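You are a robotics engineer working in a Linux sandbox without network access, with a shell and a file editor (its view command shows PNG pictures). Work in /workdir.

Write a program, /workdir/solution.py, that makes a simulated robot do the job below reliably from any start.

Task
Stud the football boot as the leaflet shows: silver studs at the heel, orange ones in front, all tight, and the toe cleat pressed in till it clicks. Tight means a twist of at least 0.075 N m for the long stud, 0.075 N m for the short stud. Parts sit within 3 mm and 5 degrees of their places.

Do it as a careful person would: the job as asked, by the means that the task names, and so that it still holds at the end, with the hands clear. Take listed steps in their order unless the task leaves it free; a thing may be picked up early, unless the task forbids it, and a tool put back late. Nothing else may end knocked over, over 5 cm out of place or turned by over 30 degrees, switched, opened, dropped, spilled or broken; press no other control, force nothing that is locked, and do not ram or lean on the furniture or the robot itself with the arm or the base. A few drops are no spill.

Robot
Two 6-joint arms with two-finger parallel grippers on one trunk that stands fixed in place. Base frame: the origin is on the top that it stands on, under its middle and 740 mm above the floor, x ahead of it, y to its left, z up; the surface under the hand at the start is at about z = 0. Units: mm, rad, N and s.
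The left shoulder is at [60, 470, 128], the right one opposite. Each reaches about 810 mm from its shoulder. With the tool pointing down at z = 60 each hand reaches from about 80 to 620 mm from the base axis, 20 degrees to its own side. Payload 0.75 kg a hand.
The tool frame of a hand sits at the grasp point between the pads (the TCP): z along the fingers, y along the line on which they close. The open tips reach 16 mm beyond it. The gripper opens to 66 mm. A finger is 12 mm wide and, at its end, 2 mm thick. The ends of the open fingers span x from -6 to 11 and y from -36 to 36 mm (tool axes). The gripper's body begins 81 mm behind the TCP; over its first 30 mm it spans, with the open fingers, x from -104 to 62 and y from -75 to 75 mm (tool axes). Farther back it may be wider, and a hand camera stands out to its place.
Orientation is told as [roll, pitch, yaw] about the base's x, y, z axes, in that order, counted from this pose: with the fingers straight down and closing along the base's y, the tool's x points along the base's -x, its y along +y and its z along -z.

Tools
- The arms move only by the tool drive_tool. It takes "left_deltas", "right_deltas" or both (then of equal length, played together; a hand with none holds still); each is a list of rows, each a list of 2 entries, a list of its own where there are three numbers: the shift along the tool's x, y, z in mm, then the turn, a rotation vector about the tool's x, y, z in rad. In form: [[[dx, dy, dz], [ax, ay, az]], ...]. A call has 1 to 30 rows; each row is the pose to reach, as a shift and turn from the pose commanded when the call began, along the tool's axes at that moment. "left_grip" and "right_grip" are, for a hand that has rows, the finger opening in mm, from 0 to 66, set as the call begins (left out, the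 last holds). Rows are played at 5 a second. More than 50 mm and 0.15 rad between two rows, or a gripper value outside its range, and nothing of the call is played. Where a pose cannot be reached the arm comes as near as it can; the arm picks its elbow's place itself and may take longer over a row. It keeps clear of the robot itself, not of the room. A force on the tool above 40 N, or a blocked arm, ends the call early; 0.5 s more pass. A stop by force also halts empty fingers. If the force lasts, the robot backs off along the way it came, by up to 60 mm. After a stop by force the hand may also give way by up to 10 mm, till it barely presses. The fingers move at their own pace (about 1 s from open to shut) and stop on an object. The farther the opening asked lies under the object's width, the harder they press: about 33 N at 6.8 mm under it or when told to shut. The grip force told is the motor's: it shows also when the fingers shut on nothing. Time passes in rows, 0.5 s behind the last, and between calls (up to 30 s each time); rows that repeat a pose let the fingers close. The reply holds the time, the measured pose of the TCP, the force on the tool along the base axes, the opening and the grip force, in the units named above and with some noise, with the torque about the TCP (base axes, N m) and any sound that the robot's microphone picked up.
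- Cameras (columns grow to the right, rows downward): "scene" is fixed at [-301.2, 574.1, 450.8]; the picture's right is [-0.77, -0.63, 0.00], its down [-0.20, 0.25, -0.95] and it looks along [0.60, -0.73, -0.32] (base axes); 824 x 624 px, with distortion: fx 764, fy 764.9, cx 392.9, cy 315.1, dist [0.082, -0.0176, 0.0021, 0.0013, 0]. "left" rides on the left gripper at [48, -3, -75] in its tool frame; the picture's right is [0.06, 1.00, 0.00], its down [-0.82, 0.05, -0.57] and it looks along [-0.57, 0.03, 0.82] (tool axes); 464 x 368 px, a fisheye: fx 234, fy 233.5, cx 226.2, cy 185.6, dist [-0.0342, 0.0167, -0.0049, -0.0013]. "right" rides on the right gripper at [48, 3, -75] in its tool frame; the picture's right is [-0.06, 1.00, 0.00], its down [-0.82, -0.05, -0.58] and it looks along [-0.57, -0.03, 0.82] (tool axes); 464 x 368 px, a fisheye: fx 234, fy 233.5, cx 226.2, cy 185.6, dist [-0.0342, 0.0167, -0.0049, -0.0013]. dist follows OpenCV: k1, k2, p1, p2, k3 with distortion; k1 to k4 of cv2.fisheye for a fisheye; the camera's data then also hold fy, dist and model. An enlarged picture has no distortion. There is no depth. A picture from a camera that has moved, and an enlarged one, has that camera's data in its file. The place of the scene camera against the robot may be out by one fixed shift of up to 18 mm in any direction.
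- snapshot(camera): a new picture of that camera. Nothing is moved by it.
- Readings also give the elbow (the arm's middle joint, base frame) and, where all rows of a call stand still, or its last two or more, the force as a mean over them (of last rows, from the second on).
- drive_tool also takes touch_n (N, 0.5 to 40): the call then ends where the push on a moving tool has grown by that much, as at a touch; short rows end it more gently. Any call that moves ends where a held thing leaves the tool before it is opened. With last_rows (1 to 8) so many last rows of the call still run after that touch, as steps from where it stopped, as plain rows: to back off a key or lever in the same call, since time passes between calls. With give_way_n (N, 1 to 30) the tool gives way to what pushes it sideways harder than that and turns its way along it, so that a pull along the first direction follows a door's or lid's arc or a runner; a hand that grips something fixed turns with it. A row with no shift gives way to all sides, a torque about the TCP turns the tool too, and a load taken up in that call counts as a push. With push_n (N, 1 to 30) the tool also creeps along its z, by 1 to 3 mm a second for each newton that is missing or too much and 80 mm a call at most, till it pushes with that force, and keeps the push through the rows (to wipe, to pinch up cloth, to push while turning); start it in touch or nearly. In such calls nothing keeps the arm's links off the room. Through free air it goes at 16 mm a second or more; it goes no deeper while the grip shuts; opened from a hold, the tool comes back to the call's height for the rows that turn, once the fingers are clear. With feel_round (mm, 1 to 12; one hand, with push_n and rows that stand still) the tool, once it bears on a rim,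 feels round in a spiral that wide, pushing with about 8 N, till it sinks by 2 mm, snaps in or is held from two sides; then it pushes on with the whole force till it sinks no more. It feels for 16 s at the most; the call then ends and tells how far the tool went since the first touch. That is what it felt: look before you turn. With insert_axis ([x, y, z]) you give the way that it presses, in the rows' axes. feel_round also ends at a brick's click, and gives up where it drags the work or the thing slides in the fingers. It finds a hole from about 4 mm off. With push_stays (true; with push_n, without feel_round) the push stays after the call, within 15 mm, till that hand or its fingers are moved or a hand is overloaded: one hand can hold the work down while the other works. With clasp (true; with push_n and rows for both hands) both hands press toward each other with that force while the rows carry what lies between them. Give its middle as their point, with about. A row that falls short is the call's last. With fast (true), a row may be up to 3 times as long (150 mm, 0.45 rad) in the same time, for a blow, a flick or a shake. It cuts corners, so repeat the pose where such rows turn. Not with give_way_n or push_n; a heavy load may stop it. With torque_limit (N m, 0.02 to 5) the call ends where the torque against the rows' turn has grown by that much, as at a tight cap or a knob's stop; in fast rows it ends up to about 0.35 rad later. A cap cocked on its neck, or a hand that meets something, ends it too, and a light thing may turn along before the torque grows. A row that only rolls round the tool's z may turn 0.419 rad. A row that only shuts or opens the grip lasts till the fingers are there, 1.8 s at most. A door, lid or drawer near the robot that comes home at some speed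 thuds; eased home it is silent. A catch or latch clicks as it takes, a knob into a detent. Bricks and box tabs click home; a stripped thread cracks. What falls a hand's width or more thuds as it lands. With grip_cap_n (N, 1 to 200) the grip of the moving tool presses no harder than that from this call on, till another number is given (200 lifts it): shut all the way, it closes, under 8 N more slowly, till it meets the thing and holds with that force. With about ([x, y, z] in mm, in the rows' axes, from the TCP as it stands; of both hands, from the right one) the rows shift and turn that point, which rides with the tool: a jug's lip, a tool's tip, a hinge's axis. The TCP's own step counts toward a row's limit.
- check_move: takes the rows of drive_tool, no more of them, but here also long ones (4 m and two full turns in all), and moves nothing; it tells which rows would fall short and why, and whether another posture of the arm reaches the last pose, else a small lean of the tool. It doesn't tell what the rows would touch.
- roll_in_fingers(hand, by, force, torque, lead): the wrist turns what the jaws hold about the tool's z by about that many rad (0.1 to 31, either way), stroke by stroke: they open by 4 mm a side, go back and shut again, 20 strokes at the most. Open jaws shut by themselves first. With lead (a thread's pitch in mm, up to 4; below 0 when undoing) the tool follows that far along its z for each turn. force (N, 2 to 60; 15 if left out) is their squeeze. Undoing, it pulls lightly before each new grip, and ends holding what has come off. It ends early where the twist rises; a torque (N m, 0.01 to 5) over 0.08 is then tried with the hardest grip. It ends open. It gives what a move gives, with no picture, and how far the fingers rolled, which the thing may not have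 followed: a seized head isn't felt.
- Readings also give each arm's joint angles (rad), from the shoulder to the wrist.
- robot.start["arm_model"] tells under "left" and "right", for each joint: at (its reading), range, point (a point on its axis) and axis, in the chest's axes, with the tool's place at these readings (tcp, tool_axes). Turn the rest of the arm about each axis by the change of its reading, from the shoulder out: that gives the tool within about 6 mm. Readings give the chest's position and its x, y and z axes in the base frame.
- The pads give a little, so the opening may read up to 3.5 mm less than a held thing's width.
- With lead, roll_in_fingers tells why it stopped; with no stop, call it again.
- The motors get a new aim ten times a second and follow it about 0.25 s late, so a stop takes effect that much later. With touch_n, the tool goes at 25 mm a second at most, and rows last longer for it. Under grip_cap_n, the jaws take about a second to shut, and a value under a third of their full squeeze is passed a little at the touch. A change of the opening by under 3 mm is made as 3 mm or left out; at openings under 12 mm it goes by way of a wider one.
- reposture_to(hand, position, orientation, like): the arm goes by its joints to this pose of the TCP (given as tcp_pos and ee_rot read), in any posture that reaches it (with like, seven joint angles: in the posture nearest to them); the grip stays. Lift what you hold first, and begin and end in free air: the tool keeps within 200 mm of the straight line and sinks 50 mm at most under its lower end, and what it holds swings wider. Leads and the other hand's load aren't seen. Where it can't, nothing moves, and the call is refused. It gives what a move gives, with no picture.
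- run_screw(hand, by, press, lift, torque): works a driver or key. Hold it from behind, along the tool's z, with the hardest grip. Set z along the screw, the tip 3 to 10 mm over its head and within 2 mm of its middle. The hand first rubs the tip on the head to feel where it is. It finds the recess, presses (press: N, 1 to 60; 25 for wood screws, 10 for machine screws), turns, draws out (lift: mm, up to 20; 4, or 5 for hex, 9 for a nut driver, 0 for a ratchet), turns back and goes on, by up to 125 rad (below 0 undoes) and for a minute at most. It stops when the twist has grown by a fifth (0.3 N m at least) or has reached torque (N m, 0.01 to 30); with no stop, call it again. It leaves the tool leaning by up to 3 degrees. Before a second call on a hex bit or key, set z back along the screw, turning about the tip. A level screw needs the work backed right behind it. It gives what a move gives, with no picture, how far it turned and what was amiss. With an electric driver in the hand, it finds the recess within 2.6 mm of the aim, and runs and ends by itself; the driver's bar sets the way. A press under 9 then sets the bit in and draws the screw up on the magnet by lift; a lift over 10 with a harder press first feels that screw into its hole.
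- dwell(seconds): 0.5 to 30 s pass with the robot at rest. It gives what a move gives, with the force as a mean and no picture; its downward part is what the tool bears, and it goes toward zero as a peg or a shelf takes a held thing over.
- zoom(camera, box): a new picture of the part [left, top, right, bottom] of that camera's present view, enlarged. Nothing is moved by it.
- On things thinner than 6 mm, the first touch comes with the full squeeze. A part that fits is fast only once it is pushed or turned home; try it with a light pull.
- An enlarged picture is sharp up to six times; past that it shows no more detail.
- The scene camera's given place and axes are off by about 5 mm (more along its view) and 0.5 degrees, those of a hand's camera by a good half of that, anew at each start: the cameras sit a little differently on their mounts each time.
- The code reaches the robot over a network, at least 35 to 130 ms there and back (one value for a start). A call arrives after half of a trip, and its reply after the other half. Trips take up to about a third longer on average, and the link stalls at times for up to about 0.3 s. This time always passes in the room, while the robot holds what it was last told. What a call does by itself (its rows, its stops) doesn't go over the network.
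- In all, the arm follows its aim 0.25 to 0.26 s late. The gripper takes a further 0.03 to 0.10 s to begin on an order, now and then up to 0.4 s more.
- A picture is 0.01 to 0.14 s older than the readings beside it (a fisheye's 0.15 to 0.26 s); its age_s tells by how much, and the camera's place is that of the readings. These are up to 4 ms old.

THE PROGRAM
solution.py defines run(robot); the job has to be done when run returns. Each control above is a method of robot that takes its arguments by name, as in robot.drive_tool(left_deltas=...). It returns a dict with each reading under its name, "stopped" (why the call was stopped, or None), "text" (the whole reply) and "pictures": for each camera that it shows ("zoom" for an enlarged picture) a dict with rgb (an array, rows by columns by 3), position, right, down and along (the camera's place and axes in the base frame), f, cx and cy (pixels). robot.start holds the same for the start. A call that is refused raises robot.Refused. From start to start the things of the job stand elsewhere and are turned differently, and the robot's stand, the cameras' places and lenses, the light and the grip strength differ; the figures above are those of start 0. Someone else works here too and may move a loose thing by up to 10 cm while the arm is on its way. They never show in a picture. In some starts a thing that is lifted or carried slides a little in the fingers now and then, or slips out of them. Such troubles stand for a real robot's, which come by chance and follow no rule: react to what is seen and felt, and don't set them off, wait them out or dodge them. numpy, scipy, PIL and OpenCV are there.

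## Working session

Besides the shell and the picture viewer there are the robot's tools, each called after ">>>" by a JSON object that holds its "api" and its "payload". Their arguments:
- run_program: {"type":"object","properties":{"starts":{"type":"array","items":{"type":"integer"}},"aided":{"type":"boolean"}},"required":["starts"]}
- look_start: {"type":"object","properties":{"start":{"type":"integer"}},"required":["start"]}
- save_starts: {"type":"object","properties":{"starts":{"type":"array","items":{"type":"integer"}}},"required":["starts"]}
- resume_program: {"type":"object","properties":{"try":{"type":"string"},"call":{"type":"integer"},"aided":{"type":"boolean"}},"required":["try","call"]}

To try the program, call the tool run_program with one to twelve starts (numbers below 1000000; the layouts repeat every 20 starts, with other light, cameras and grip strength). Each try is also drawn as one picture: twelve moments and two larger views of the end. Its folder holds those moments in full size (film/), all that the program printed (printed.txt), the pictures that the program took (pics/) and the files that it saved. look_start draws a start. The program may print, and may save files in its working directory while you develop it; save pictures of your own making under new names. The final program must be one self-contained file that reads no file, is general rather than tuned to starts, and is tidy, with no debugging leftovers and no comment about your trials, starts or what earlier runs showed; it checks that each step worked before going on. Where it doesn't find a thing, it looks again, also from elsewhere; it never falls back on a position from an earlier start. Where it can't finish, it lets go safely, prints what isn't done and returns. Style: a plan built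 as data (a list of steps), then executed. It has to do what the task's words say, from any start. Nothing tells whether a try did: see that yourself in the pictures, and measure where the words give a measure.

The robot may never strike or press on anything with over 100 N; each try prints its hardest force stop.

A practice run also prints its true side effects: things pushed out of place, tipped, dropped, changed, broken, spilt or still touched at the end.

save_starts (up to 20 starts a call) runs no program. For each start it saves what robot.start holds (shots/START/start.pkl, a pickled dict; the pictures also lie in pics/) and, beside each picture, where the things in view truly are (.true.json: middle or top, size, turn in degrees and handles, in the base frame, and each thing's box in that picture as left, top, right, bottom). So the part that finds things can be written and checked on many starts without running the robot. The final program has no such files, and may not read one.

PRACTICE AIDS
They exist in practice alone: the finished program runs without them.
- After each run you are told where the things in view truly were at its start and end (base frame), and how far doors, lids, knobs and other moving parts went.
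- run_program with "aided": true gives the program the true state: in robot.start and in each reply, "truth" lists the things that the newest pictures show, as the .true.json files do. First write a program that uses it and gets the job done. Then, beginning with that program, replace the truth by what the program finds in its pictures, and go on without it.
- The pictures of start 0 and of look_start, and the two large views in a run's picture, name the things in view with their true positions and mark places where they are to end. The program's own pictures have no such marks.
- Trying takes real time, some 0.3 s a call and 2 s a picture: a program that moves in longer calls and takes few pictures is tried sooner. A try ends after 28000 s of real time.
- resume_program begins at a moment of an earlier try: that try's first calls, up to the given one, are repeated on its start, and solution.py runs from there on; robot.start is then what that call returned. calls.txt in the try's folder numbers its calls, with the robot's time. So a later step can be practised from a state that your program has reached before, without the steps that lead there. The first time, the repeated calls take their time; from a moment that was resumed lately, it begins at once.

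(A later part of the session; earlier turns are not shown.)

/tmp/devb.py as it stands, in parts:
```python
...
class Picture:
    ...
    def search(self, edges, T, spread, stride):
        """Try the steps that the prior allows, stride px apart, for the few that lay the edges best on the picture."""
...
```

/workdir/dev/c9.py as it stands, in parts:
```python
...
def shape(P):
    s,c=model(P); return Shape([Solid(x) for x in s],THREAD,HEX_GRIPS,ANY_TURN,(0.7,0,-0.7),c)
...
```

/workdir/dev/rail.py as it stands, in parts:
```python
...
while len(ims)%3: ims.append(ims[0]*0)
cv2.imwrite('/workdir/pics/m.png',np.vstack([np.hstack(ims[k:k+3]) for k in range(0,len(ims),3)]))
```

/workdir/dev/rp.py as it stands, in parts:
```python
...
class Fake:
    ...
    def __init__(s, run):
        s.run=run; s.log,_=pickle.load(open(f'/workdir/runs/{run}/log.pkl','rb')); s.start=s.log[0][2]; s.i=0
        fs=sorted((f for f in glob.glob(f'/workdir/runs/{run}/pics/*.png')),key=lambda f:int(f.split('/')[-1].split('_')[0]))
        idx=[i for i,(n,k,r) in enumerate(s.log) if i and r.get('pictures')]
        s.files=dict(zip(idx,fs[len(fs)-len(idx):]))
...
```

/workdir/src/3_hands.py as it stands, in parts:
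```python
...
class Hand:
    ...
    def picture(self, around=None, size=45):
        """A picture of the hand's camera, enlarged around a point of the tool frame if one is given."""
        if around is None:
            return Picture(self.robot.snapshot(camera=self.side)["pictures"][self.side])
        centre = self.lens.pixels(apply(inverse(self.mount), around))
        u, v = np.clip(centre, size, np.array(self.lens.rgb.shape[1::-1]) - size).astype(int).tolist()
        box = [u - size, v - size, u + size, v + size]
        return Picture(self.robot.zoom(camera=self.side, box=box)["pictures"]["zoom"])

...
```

View /workdir/runs/028_start5834/film.png

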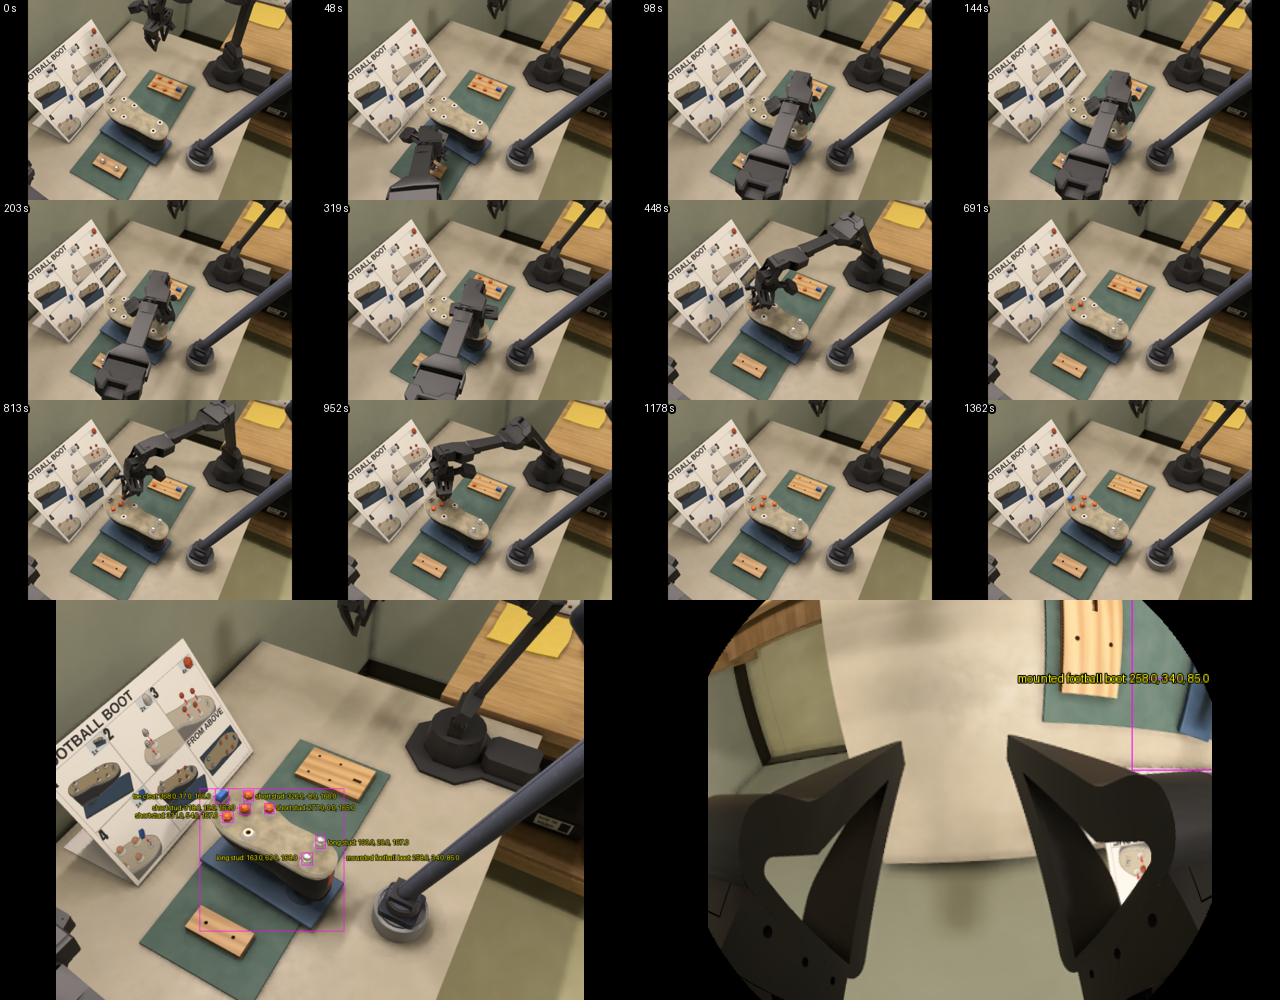

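```bash
cd /workdir && awk '$1>=352 && $1<=396{printf "%s:%s:%s ", $1,$2,substr($4,1,4)}' runs/028_start5834/calls.txt; echo; cat > dev/fp.py <<'EOF'
import sys,glob,cv2,numpy as np
run=sys.argv[1]; lo,hi=int(sys.argv[2]),int(sys.argv[3]); cols=int(sys.argv[4]) if len(sys.argv)>4 else 5
calls=[l.split() for l in open(f'/workdir/runs/{run}/calls.txt')]
idx=[int(c[0]) for c in calls if c[3] in('snapshot','zoom')]
fs=sorted(glob.glob(f'/workdir/runs/{run}/pics/*.png'),key=lambda f:int(f.split('/')[-1].split('_')[0])); fs=fs[len(fs)-len(idx):]
ims=[]
for i,f in zip(idx,fs):
    if lo<=i<=hi:
        im=cv2.imread(f); im=cv2.resize(im,(int(im.shape[1]*368/im.shape[0]),368)); c=np.zeros((368,464,3),np.uint8); c[:,:im.shape[1]]=im[:,:464]
        cv2.putText(c,f'{i} {f.split("/")[-1][:-4]}',(4,16),0,0.55,(0,255,255),1); ims.append(c)
while len(ims)%cols: ims.append(ims[0]*0)
cv2.imwrite('/workdir/pics/m.png',np.vstack([np.hstack(ims[k:k+cols]) for k in range(0,len(ims),cols)]))
EOF
python dev/fp.py 028_start5834 352 388 4
```

```text
352:643.0:zoom 353:649.8:driv 354:653.9:driv 355:654.8:repo 356:657.7:driv 357:657.8:snap 358:659.8:driv 359:662.2:driv 360:668.9:driv 361:675.5:driv 362:676.4:driv 363:680.2:driv 364:680.4:snap 365:682.3:driv 366:682.4:snap 367:682.6:zoom 368:687.5:driv 369:691.3:driv 370:694.9:driv 371:695.1:snap 372:698.3:driv 373:698.4:snap 374:698.7:zoom 375:704.2:driv 376:707.8:driv 377:713.0:driv 378:713.2:snap 379:715.0:driv 380:715.1:snap 381:715.4:zoom 382:720.1:driv 383:725.3:driv 384:731.8:driv 385:731.9:snap 386:735.1:driv 387:735.2:snap 388:735.5:zoom 389:741.4:driv 390:748.0:driv 391:749.9:driv 392:750.0:snap 393:752.6:driv 394:752.7:snap 395:755.1:driv 396:755.2:snap 
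```

View /workdir/pics/m.png

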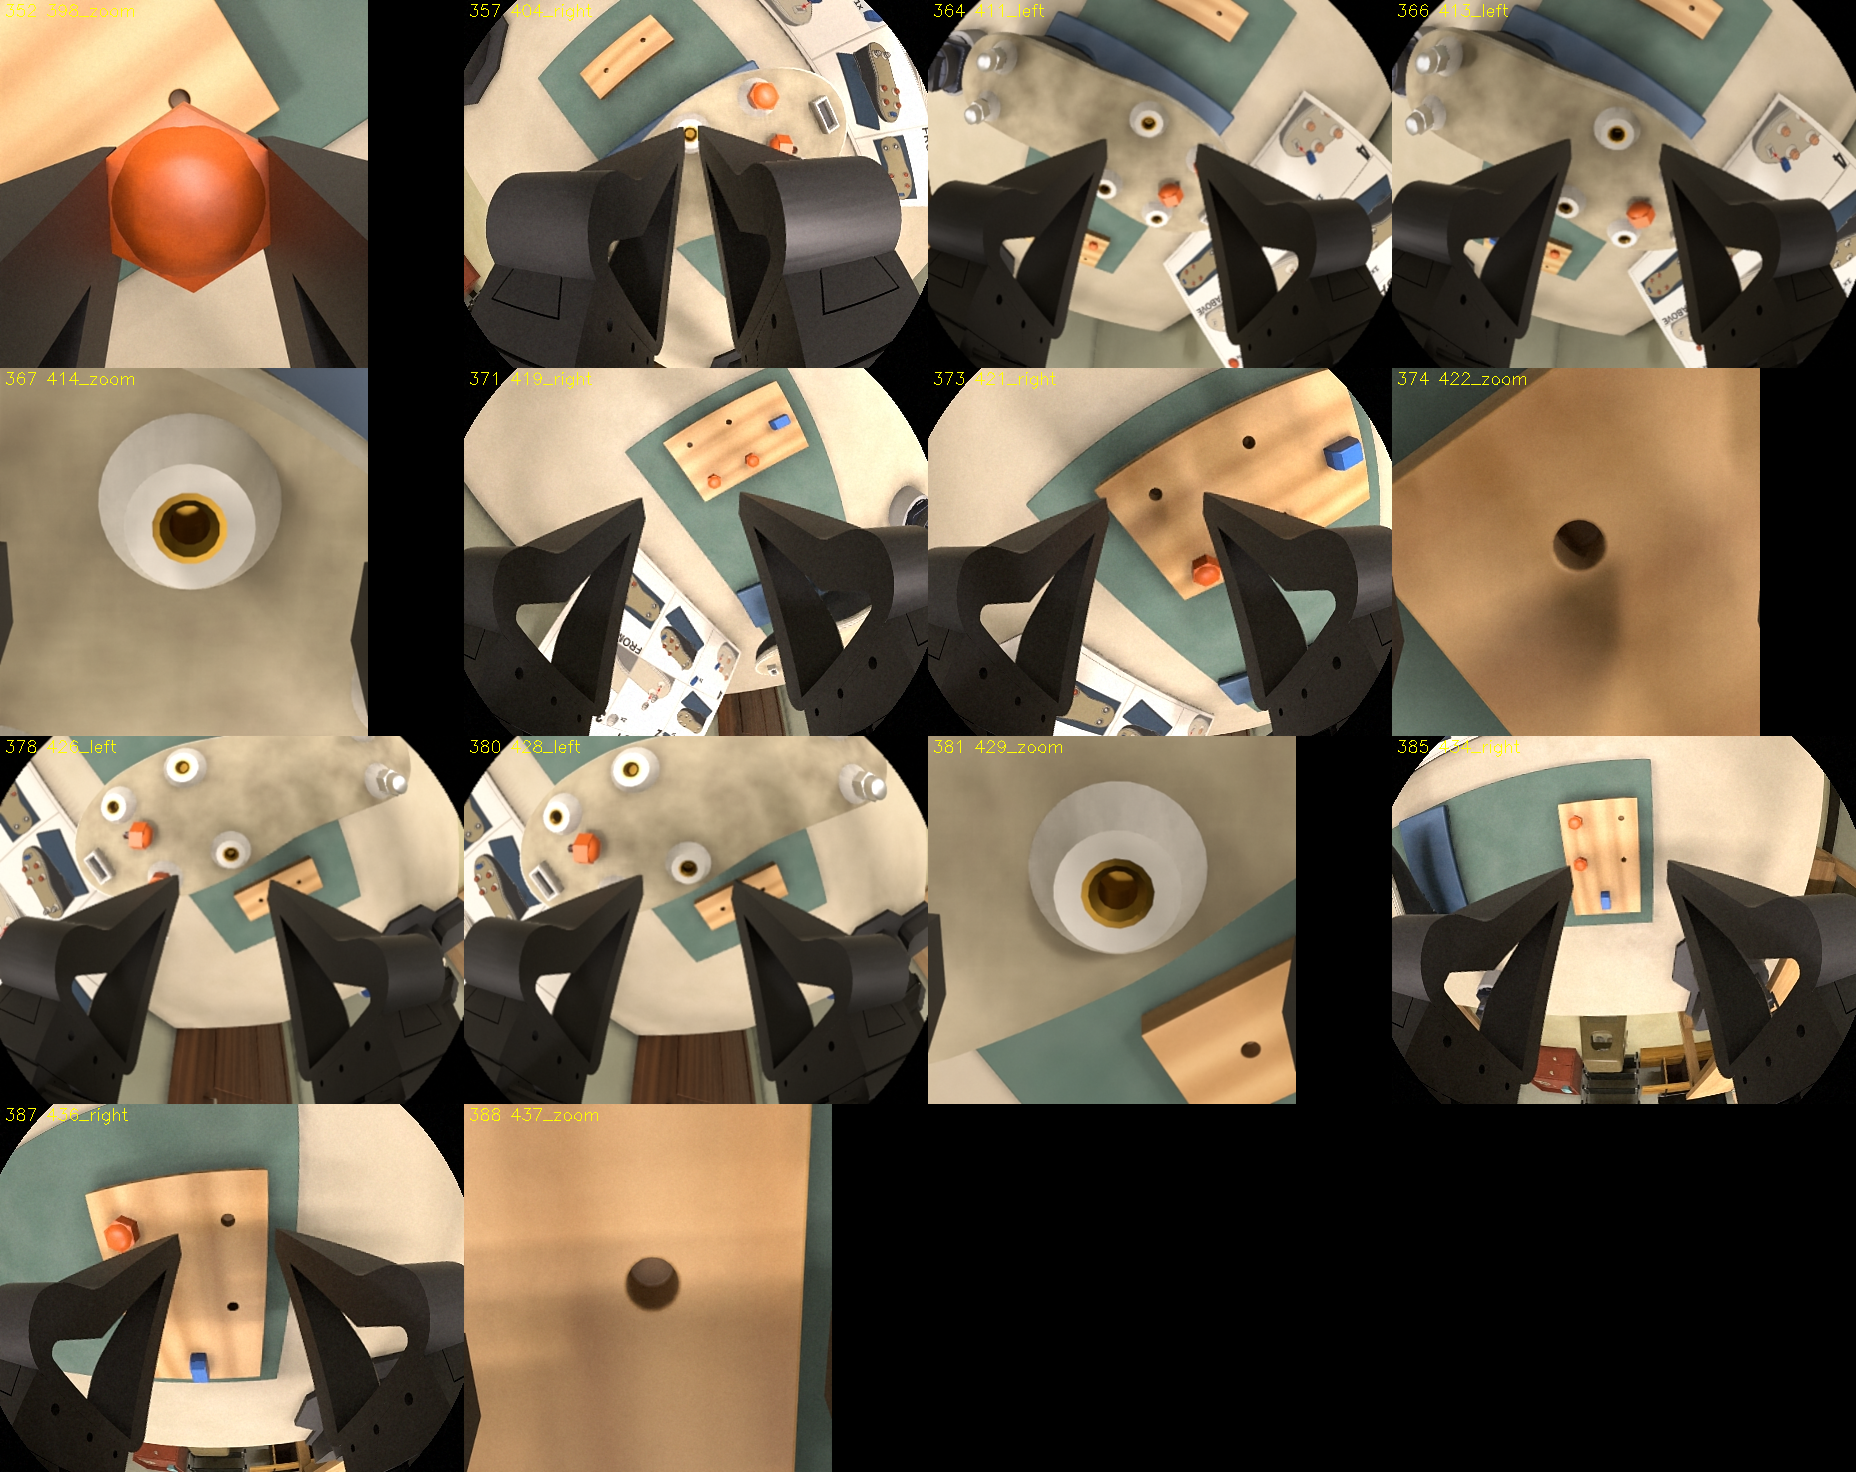

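```bash
cd /workdir && cat > dev/slide.py <<'EOF'
import glob,re,sys,numpy as np
np.set_printoptions(precision=1,suppress=True,linewidth=200)
rows=[]
for d in sorted(sum((glob.glob(f'/workdir/runs/{p}_*') for p in sys.argv[1:]),[])):
    cur=None; last=None
    for l in open(d+'/log.txt'):
        w=l.split()
        if len(w)<3: continue
        m=re.search(r'measure (\w+ \w+) share (\S+).* in tool \[(.*?)\]',l)
        if w[2]=='grip' and re.search(r'grip \([\d.]+, 4\)',l): cur=dict(run=d[-12:],call=int(w[0]),t=float(w[1]),p=[],f=float(w[-1]),name=name,pre=last); rows.append(cur)
        elif m:
            name=m[1]; last=np.array(m[3].split(),float)
            if cur is not None and float(m[2])>=0.6: cur['p'].append((float(w[1])-cur['t'],last))
        elif w[2] in('off_seat','SCREW','PRESS'): cur=None
per={}
for r in rows:
    if len(r['p'])>=2: r['d1']=r['p'][0][1]-r['pre']; r['d2']=r['p'][1][1]-r['p'][0][1]; per.setdefault(r['run'],[]).append(r)
for k,v in per.items(): print(k,' '.join('%s(%.0f|%+.1f,%+.1f)'%(r['name'][0],r['f'],r['d2'][0],r['d2'][2]) if np.hypot(r['d2'][0],r['d2'][2])>0.7 else '.' for r in v))
A=[r for v in per.values() for r in v]; print(len(A))
for n in ('silver','orange','toe'):
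    B=[r for r in A if r['name'].startswith(n)]; print(n,len(B),'z at lodge',np.percentile([r['p'][1][1][2] for r in B],[0,10,50,90,98,100]),'x',np.percentile([r['p'][1][1][0] for r in B],[0,10,50,90,100]),'grip',np.percentile([r['f'] for r in B],[0,50,100]))
EOF
python dev/slide.py 024 025 027
```

```text
024_start201 . . o(27|-0.1,+1.3) o(28|+0.1,+2.2) . . .
024_start202 . . . . . . .
024_start204 s(28|-0.2,+1.2) . . . . . .
024_start206 . . . . o(27|+0.1,+1.5) . t(30|-0.0,+1.3)
024_start207 . . o(24|-1.4,+1.2) . . . .
024_start208 . . . . . . .
024_start209 . . . . . . .
024_start210 . s(25|+0.2,+1.4) . . o(26|+0.1,+2.1) . .
024_start214 . . . . . . .
024_start215 . . o(29|-1.5,+0.6) . . . .
024_start216 . . . . . . . .
024_start219 . . o(25|-1.0,+2.0) . o(25|+1.2,-3.3) . .
025_start300 . . . . o(30|+1.0,-2.9) . .
025_start301 . . . . . . .
025_start302 . s(26|+0.5,-0.6) . . . . .
025_start303 . . . . . . .
025_start305 . . . . . . . .
025_start309 s(29|-0.1,+1.0) . . o(30|+0.1,+1.2) o(30|-0.7,+1.3) . .
025_start311 .
025_start312 . . . o(22|+0.7,+2.2) o(22|-0.7,+2.0) . t(23|+0.0,+1.8)
025_start313 . . . . . . . .
025_start314 . . . . . . .
025_start317 . . . . o(27|+0.1,+1.4) o(28|+0.3,+4.6) .
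025_start318 s(28|-1.0,+3.1) . o(30|+0.1,+2.2) . . . .
027_start404 . . . . . o(22|+0.2,+2.2) .
027_start406 s(29|-0.4,+1.8) s(30|-0.2,+2.4) . o(30|+0.0,+1.7) . . t(33|-0.0,+2.4)
027_start407 . . . . . . .
027_start408 . . o(25|-0.8,+2.3) . . . .
027_start410 . s(22|+0.1,+1.6) . . . . .
027_start411 . . . . . . .
027_start413 . . . . . . o(31|-0.6,+1.9) . .
027_start415 . . . . . . .
027_start416 . . . . . . . .
027_start417 . . . . . . .
027_start418 . . o(30|+0.1,+1.5) . . . t(33|+0.0,+1.2)
027_start419 . . . . . . .
252
silver 71 z at lodge [16.8 17.7 18.6 19.9 20.9 22. ] x [-1.3  0.1  1.5  2.5  3.2] grip [21.3 28.2 30.8]
orange 141 z at lodge [14.8 17.3 18.2 19.6 21.4 22.2] x [-1.4  0.2  2.   2.8  4.6] grip [21.  28.6 33. ]
toe 40 z at lodge [17.1 17.5 18.3 19.2 19.7 19.8] x [0.3 1.  1.9 2.7 3.1] grip [23.4 31.2 33.5]
```

```bash
cd /workdir && awk '$4=="snapshot"{printf "%s ", $1}' runs/028_start5222/calls.txt | tr ' ' '\n' | tail -76 | head -14 | tr '\n' ' '; n=$(awk '$4=="snapshot"{print $1}' runs/028_start5222/calls.txt | tail -73 | head -1); python dev/fp.py 028_start5222 $n $((n+22)) 4
```

```text
671 673 682 684 688 690 693 695 697 699 701 703 705 707 
```

View /workdir/pics/m.png

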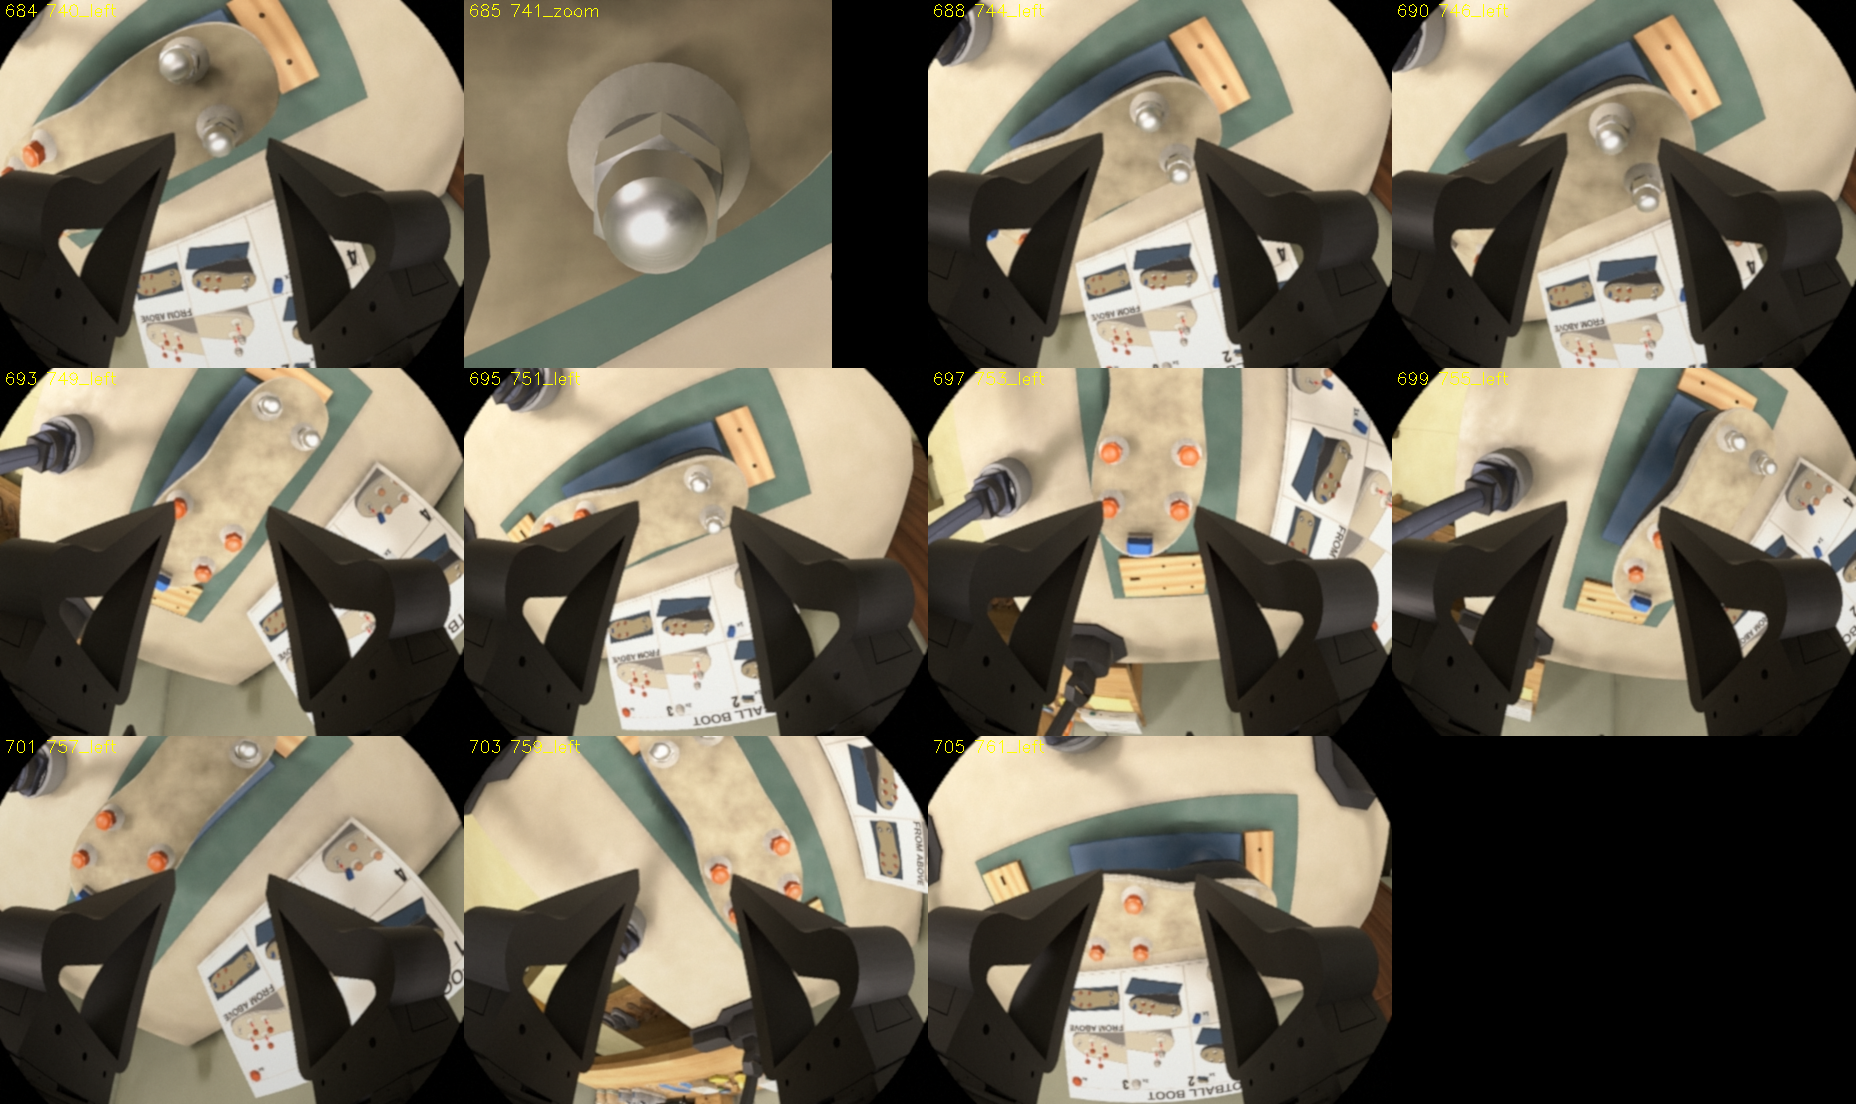

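```bash
cd /workdir && cmp solution.py final_028.py && wc -l src/*.py && cat src/1_core.py
```

```text
  373 src/1_core.py
  206 src/2_things.py
  398 src/3_hands.py
  458 src/4_job.py
 1435 total
"""Stud a football boot: silver studs at the heel, orange ones in front, then the toe cleat.

Each hand's camera is calibrated on its own fingertips. The boot, the kit board and the parts are then located by
fitting models of their edges to its pictures. The job is a list of steps (make_plan), each due while its subject is
in a certain state; a step that fails one of its checks is taken up again.
"""
from contextlib import suppress
from copy import copy
from itertools import combinations, permutations
from typing import NamedTuple

import cv2
import numpy as np
from scipy.interpolate import CubicSpline
from scipy.linalg import block_diag
from scipy.spatial import ConvexHull
from scipy.spatial.transform import Rotation

# ----------------------------------------------------------------- geometry

DOWN = np.diag([-1.0, 1.0, -1.0, 1.0])


def shift(x=0.0, y=0.0, z=0.0):
    T = np.eye(4)
    T[:3, 3] = x, y, z
    return T


def turn(x=0.0, y=0.0, z=0.0):
    T = np.eye(4)
    T[:3, :3] = cv2.Rodrigues(np.array([x, y, z], float))[0]
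    return T


def pose_of(step):
    return shift(*step[:3]) @ turn(*step[3:])


def step_of(T):
    return np.r_[T[:3, 3], Rotation.from_matrix(T[:3, :3]).as_rotvec()]


def inverse(T):
    return np.linalg.inv(T)


def apply(T, points):
    return np.asarray(points, float) @ T[:3, :3].T + T[:3, 3]


def frame(axes, origin):
    u, _, vt = np.linalg.svd(np.array(axes, float).T)
    T = shift(*origin)
    T[:3, :3] = u @ vt
    return T


def unit(v):
    return v / np.linalg.norm(v, axis=-1, keepdims=True)


def wrap(angle, period=2 * np.pi):
    return (angle + period / 2) % period - period / 2


def heading(T):
    return np.arctan2(T[1, 0], T[0, 0])


def up(height, pose):
    return shift(0, 0, height) @ pose


def upright(pose):
    return shift(*pose[:3, 3]) @ turn(0, 0, heading(pose))


def circle(radius, z, count=36):
    a = np.arange(count) * 2 * np.pi / count
    return np.c_[radius * np.cos(a), radius * np.sin(a), np.full(count, z)]


def rectangle(half_x, half_y, z):
    return np.array([[half_x, half_y, z], [-half_x, half_y, z], [-half_x, -half_y, z], [half_x, -half_y, z]], float)


def loop(knots, z):
    """A smooth closed curve through level points."""
    curve = CubicSpline(range(len(knots) + 1), knots + knots[:1], bc_type="periodic")(np.arange(0, len(knots), 0.125))
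    return np.c_[curve, np.full(len(curve), z)]


def spread_of(*sigmas):
    return np.diag(np.square(sigmas))


def eye_of(T):
    return inverse(T)[:3, 3]


class Solid:
    """A convex body."""

    def __init__(self, *points):
        hull = ConvexHull(np.vstack(points))
        self.points = hull.points[hull.vertices]
        self.planes = np.unique(hull.equations.round(5), axis=0)

    def moved(self, T):
        solid = copy(self)
        solid.points, solid.planes = apply(T, self.points), self.planes @ inverse(T)
        return solid

    def heights(self, points):
        return points @ self.planes[:, :3].T + self.planes[:, 3]

    def distance(self, points):
        return self.heights(points).max(-1)

    def hides(self, points, eye, margin):
        rate = (eye - points) @ self.planes[:, :3].T + 1e-9
        crossing = (margin - self.heights(points)) / rate
        return np.where(rate < 0, crossing, 0).max(1) < np.where(rate > 0, crossing, 1).min(1)

    def outline(self, eye):
        along = unit(unit(self.points - eye).mean(0))
        right = unit(np.cross(along, [0.31, 0.93, 0.2]))
        seen = (self.points - eye) @ np.array([right, np.cross(along, right), along]).T
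        return self.points[ConvexHull(seen[:, :2] / np.maximum(seen[:, 2:], 1e-3)).vertices[::-1]]


FAINT = 9


class Edges:
    """Points on a model's edges, each with its tangent and the colour change expected across it.

    Seen from the camera the inside lies to the left of the tangent. A colour of zero accepts any change.
    Edges of one kind share a tag; those tagged FAINT don't show before every background.
    """

    def __init__(self, points=(), tangents=(), colours=(), tags=()):
        self.points, self.tangents, self.colours = (np.reshape(a, (-1, 3)) for a in (points, tangents, colours))
        self.tags = np.array(tags, int)

    @staticmethod
    def along(corners, colour=(0, 0, 0), spacing=1.0, tag=0, closed=True):
        corners = np.asarray(corners, float)
        path = np.vstack([corners, corners[:1]]) if closed else corners
        sides = np.diff(path, axis=0)
        ends = np.r_[0, np.cumsum(np.linalg.norm(sides, axis=1))]
        count = max(1, int(round(ends[-1] / spacing)))
        at = (np.arange(count) + 0.5) * ends[-1] / count
        i = np.searchsorted(ends, at) - 1
        tangents = unit(sides[i])
        return Edges(path[i] + tangents * (at - ends[i])[:, None], tangents, [colour] * count, [tag] * count)

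    def __add__(self, other):
        return Edges(*(np.concatenate([getattr(self, k), getattr(other, k)])
                       for k in ("points", "tangents", "colours", "tags")))

    def __len__(self):
        return len(self.tags)

    def only(self, keep):
        return Edges(self.points[keep], self.tangents[keep], self.colours[keep], self.tags[keep])

    def moved(self, T):
        return Edges(apply(T, self.points), self.tangents @ T[:3, :3].T, self.colours, self.tags)

    def unhidden(self, solids, eye, margin):
        keep = np.ones(len(self), bool)
        for solid in solids:
            keep &= ~solid.hides(self.points, eye, margin)
        return self.only(keep)


# ----------------------------------------------------------------- pictures

class Picture:
    def __init__(self, data):
        self.rgb = np.asarray(data["rgb"], np.float32)
        self.focal = np.array([data["f"], data.get("fy", data["f"])], float)
        self.centre = np.array([data["cx"], data["cy"]], float) - 0.5
        self.fisheye = np.array(data["dist"], float) if data.get("model") == "fisheye" else None
        self.read_pose = frame([data["right"], data["down"], data["along"]], data["position"])

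    def pixels(self, points):
        xy, z = points[..., :2], points[..., 2:]
        if self.fisheye is None:
            return xy / np.maximum(z, 1e-3) * self.focal + self.centre
        r = np.linalg.norm(xy, axis=-1, keepdims=True) + 1e-9
        angle = np.minimum(np.arctan2(r, z), 1.4)
        return xy / r * angle * np.polyval([*self.fisheye[::-1], 1], angle ** 2) * self.focal + self.centre

    def inside(self, uv, border=3):
        size = np.array(self.rgb.shape[1::-1])
        ok = ((uv >= border) & (uv <= size - 1 - border)).all(-1)
        if self.fisheye is not None:
            ok &= np.linalg.norm(uv - self.centre, axis=-1) < 0.49 * size[0] - border
        return ok

    def sample(self, uv):
        uv = uv.astype(np.float32)
        return cv2.remap(self.rgb, uv[..., 0], uv[..., 1], cv2.INTER_LINEAR)

    def top_view(self, T, centre, half, pitch):
        """The picture laid out on the level plane through centre, and the place of each of its cells."""
        steps = np.arange(-half, half + pitch / 2, pitch)
        grid = np.stack(np.broadcast_arrays(steps[None, :], steps[:, None], 0.0), -1) + centre
        uv = self.pixels(apply(T, grid))
        return self.sample(uv) * self.inside(uv)[..., None], grid

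    def in_view(self, edges, T):
        return edges.only(self.inside(self.pixels(apply(T, edges.points))))

    def project(self, edges, T):
        uv = self.pixels(apply(T, edges.points))
        tangent = unit(self.pixels(apply(T, edges.points + 0.1 * edges.tangents)) - uv + 1e-12)
        return uv, tangent, np.c_[-tangent[:, 1], tangent[:, 0]]

    def search(self, edges, T, spread, stride):
        """Try the steps that the prior allows, stride px apart, for the few that lay the edges best on the picture."""
        edges = self.in_view(edges, T)
        if len(edges) < 6:
            return [np.zeros(6)]
        edges = edges.only(slice(None, None, len(edges) // 200 + 1))
        uv, _, normals = self.project(edges, T)
        root = np.linalg.cholesky(spread + 1e-12 * np.eye(6))
        moves = np.array([self.pixels(apply(T @ pose_of(0.01 * step), edges.points)) - uv for step in root.T]) * 100
        modes, sizes, _ = np.linalg.svd(moves.reshape(6, -1) / np.sqrt(len(uv)), full_matrices=False)
        counts = np.minimum(3 * sizes[:4] / stride, (28, 28, 6, 2)).astype(int)
        cells = np.stack(np.meshgrid(*[np.arange(-n, n + 1) for n in counts]), -1).reshape(-1, 4)
        tries = (cells * stride / sizes[:4] @ modes[:, :4].T).astype(np.float32)
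        cells, tries = (a[np.linalg.norm(tries, axis=1) < 3.5] for a in (cells, tries))
        sharp = cv2.GaussianBlur(self.rgb, (0, 0), 0.7 * stride) - cv2.GaussianBlur(self.rgb, (0, 0), 2 * stride)
        slopes = np.stack([np.gradient(sharp, axis=1), np.gradient(sharp, axis=0)], -1) * 3 * stride
        score = -0.004 * len(uv) * (tries ** 2).sum(1)
        for place, normal, colour, move in zip(uv, normals, edges.colours, moves.transpose(1, 0, 2)):
            u, v = np.clip(np.rint(place + tries @ move).astype(int), 0, np.array(sharp.shape[1::-1]) - 1).T
            change = slopes[v, u] @ normal
            response = change @ colour if colour.any() else np.sqrt((change ** 2).mean(1))
            score += np.tanh(np.maximum(response, -3) / 15)
        steps = []
        while len(steps) < 3 and np.isfinite(score).any():
            steps.append(root @ tries[score.argmax()])
            score[np.linalg.norm(cells - cells[score.argmax()], axis=1) < 2.5] = -np.inf
        return steps

    def trace(self, edges, T, reach):
        """Search across each model edge for the picture's edge: its place, normal and strength."""
        uv, tangent, normal = self.project(edges, T)
        offsets = np.arange(-reach - 3, reach + 3.01, 0.5)
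        line = uv[:, None] + normal[:, None] * offsets[None, :, None]
        profile = sum(self.sample(line + k * tangent[:, None]) for k in (-1, 0, 1)) / 3
        slope = 2 * np.gradient(cv2.GaussianBlur(profile, (9, 1), 1.6), axis=1)
        response = np.where(edges.colours.any(1)[:, None], np.einsum("nsc,nc->ns", slope, edges.colours),
                            np.sqrt((slope ** 2).mean(2)))
        peak = (response >= np.roll(response, 1, 1)) & (response > np.roll(response, -1, 1)) & (response > 0)
        merit = np.where(peak & (np.abs(offsets) <= reach), response * np.exp(-(offsets / reach) ** 2), 0)
        best, rows = np.clip(merit.argmax(1), 1, len(offsets) - 2), np.arange(len(uv))
        a, b, c = (response[rows, best + k] for k in (-1, 0, 1))
        found = offsets[best] + 0.5 * np.clip(0.5 * (a - c) / np.minimum(a - 2 * b + c, -1e-6), -0.5, 0.5)
        strength = np.where((merit.max(1) > 0) & self.inside(uv), b, 0)
        return uv + normal * found[:, None], normal, strength

    def settle(self, points, found, normal, trust, T, spread, step, tolerances, tags=None, bloom=0.7):
        """The step of the pose T that brings model points onto lines of the picture, its covariance, the misses.

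        Light and blur move an edge, so all lines of one tag may lie off by a common amount (about bloom px).
        """
        groups = np.zeros((len(points), 0)) if tags is None else tags[:, None] == np.unique(tags)
        prior = block_diag(np.linalg.inv(spread), np.eye(groups.shape[1]) * 10 / bloom ** 2)
        x = np.r_[step, np.zeros(groups.shape[1])]

        def misses(s):
            return ((self.pixels(apply(T @ pose_of(s), points)) - found) * normal).sum(1) + groups @ x[6:]
        for tolerance in tolerances:
            miss = misses(x[:6])
            J = np.column_stack([(misses(x[:6] + d) - miss) / d.sum() for d in np.diag([1e-2] * 3 + [1e-4] * 3)]
                                + [groups])
            weight = trust / (1 + (miss / tolerance) ** 2) ** 2
            information = prior + J.T @ (J * weight[:, None])
            x = x - np.linalg.solve(information, prior @ x + J.T @ (weight * miss))
        return x[:6], np.linalg.inv(information)[:6, :6], misses(x[:6])

    def fit(self, model, T, spread, reaches, step=np.zeros(6), noise=1.0, bloom=0.7):
        """Fit the pose T @ pose_of(step) to the edges that model(pose) lists; spread is the step's prior."""
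        result = Fit(step, spread, Edges(), np.zeros(0, bool))
        for reach in reaches:
            pose = T @ pose_of(result.step)
            edges = self.in_view(model(pose), pose)
            if len(edges) < 6:
                return Fit(step, spread, Edges(), np.zeros(0, bool))
            found, normal, strength = self.trace(edges, pose, reach)
            trust = np.clip(strength / 4 - 0.25, 0, 1) / noise ** 2
            *solution, miss = self.settle(edges.points, found, normal, trust, T, spread, result.step,
                                          reach * np.array([1.5, 0.7, 0.4]), edges.tags, bloom)
            result = Fit(*solution, edges, (np.abs(miss) < noise) & (strength > 2))
        return result

    def match(self, model, T, spread, bloom=0.7):
        """Search widely, fit each find and keep the best."""
        stride, reaches, noise = (3.5, (7, 4, 3), 1.5) if self.fisheye is None else (1.5, (4, 2.5, 2), 0.8)
        fits = [self.fit(model, T, spread, reaches, step, noise, bloom)
                for step in self.search(model(T), T, spread, stride)]
        return max(fits, key=lambda fit: fit.share() - 0.004 * fit.step @ np.linalg.solve(spread, fit.step))


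class Fit(NamedTuple):
    step: np.ndarray
    spread: np.ndarray
    edges: Edges
    met: np.ndarray

    def share(self):
        """The part of the edges in view that the picture shows where the model has them."""
        missed = np.where(self.edges.tags == FAINT, 0.3, 1)[~self.met].sum()
        return self.met.sum() / max(self.met.sum() + missed, 12)


# ----------------------------------------------------------------- arms

JOINTS = [0, 1, 3, 4, 5, 6]


class Kinematics:
    """An arm's joints, from the shoulder out. The last one counts as the tool turns about its z."""

    def __init__(self, start, side):
        model = start["arm_model"][side]
        chest = frame(start["chest axes"], start["chest position"])
        self.home = chest @ frame(model["tool_axes"], model["tcp"])
        self.points = apply(chest, model["point"])[JOINTS]
        axes = unit(np.array(model["axis"])[JOINTS] @ chest[:3, :3].T)
        self.sense = np.r_[np.ones(5), np.sign(axes[5] @ self.home[:3, 2])]
        self.axes = axes * self.sense[:, None]
        self.zero = np.array(model["at"])[JOINTS] * self.sense
        self.limits = np.sort(np.array(model["range"])[JOINTS] * self.sense[:, None])

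    def chain(self, q):
        """The tool's pose and each joint's point and axis."""
        T, points, axes = np.eye(4), [], []
        for point, axis, angle in zip(self.points, self.axes, q - self.zero):
            points.append(apply(T, point))
            axes.append(T[:3, :3] @ axis)
            link = turn(*(axis * angle))
            link[:3, 3] = point - link[:3, :3] @ point
            T = T @ link
        return T @ self.home, np.array(points), np.array(axes)

    def forward(self, q):
        return self.chain(q)[0]

    def twists(self, q, T):
        """How the hand moves for each joint, as steps in the frame T."""
        _, points, axes = self.chain(q)
        R = T[:3, :3]
        return np.vstack([(np.cross(axes, T[:3, 3] - points) @ R).T, (axes @ R).T])

    def solve(self, goal, seed):
        """Joint angles near the seed that reach the goal, or None."""
        q = np.array(seed, float)
        for _ in range(40):
            T = self.forward(q)
            error = step_of(inverse(T) @ goal)
            if np.abs(error[:3]).max() < 1e-3 and np.abs(error[3:]).max() < 1e-5:
                return q
            dq = np.linalg.lstsq(self.twists(q, T), error, rcond=None)[0]
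            q += dq * min(1.0, 0.5 / np.abs(dq).max())
            q[2] = max(q[2], 0.05)
        return None
```

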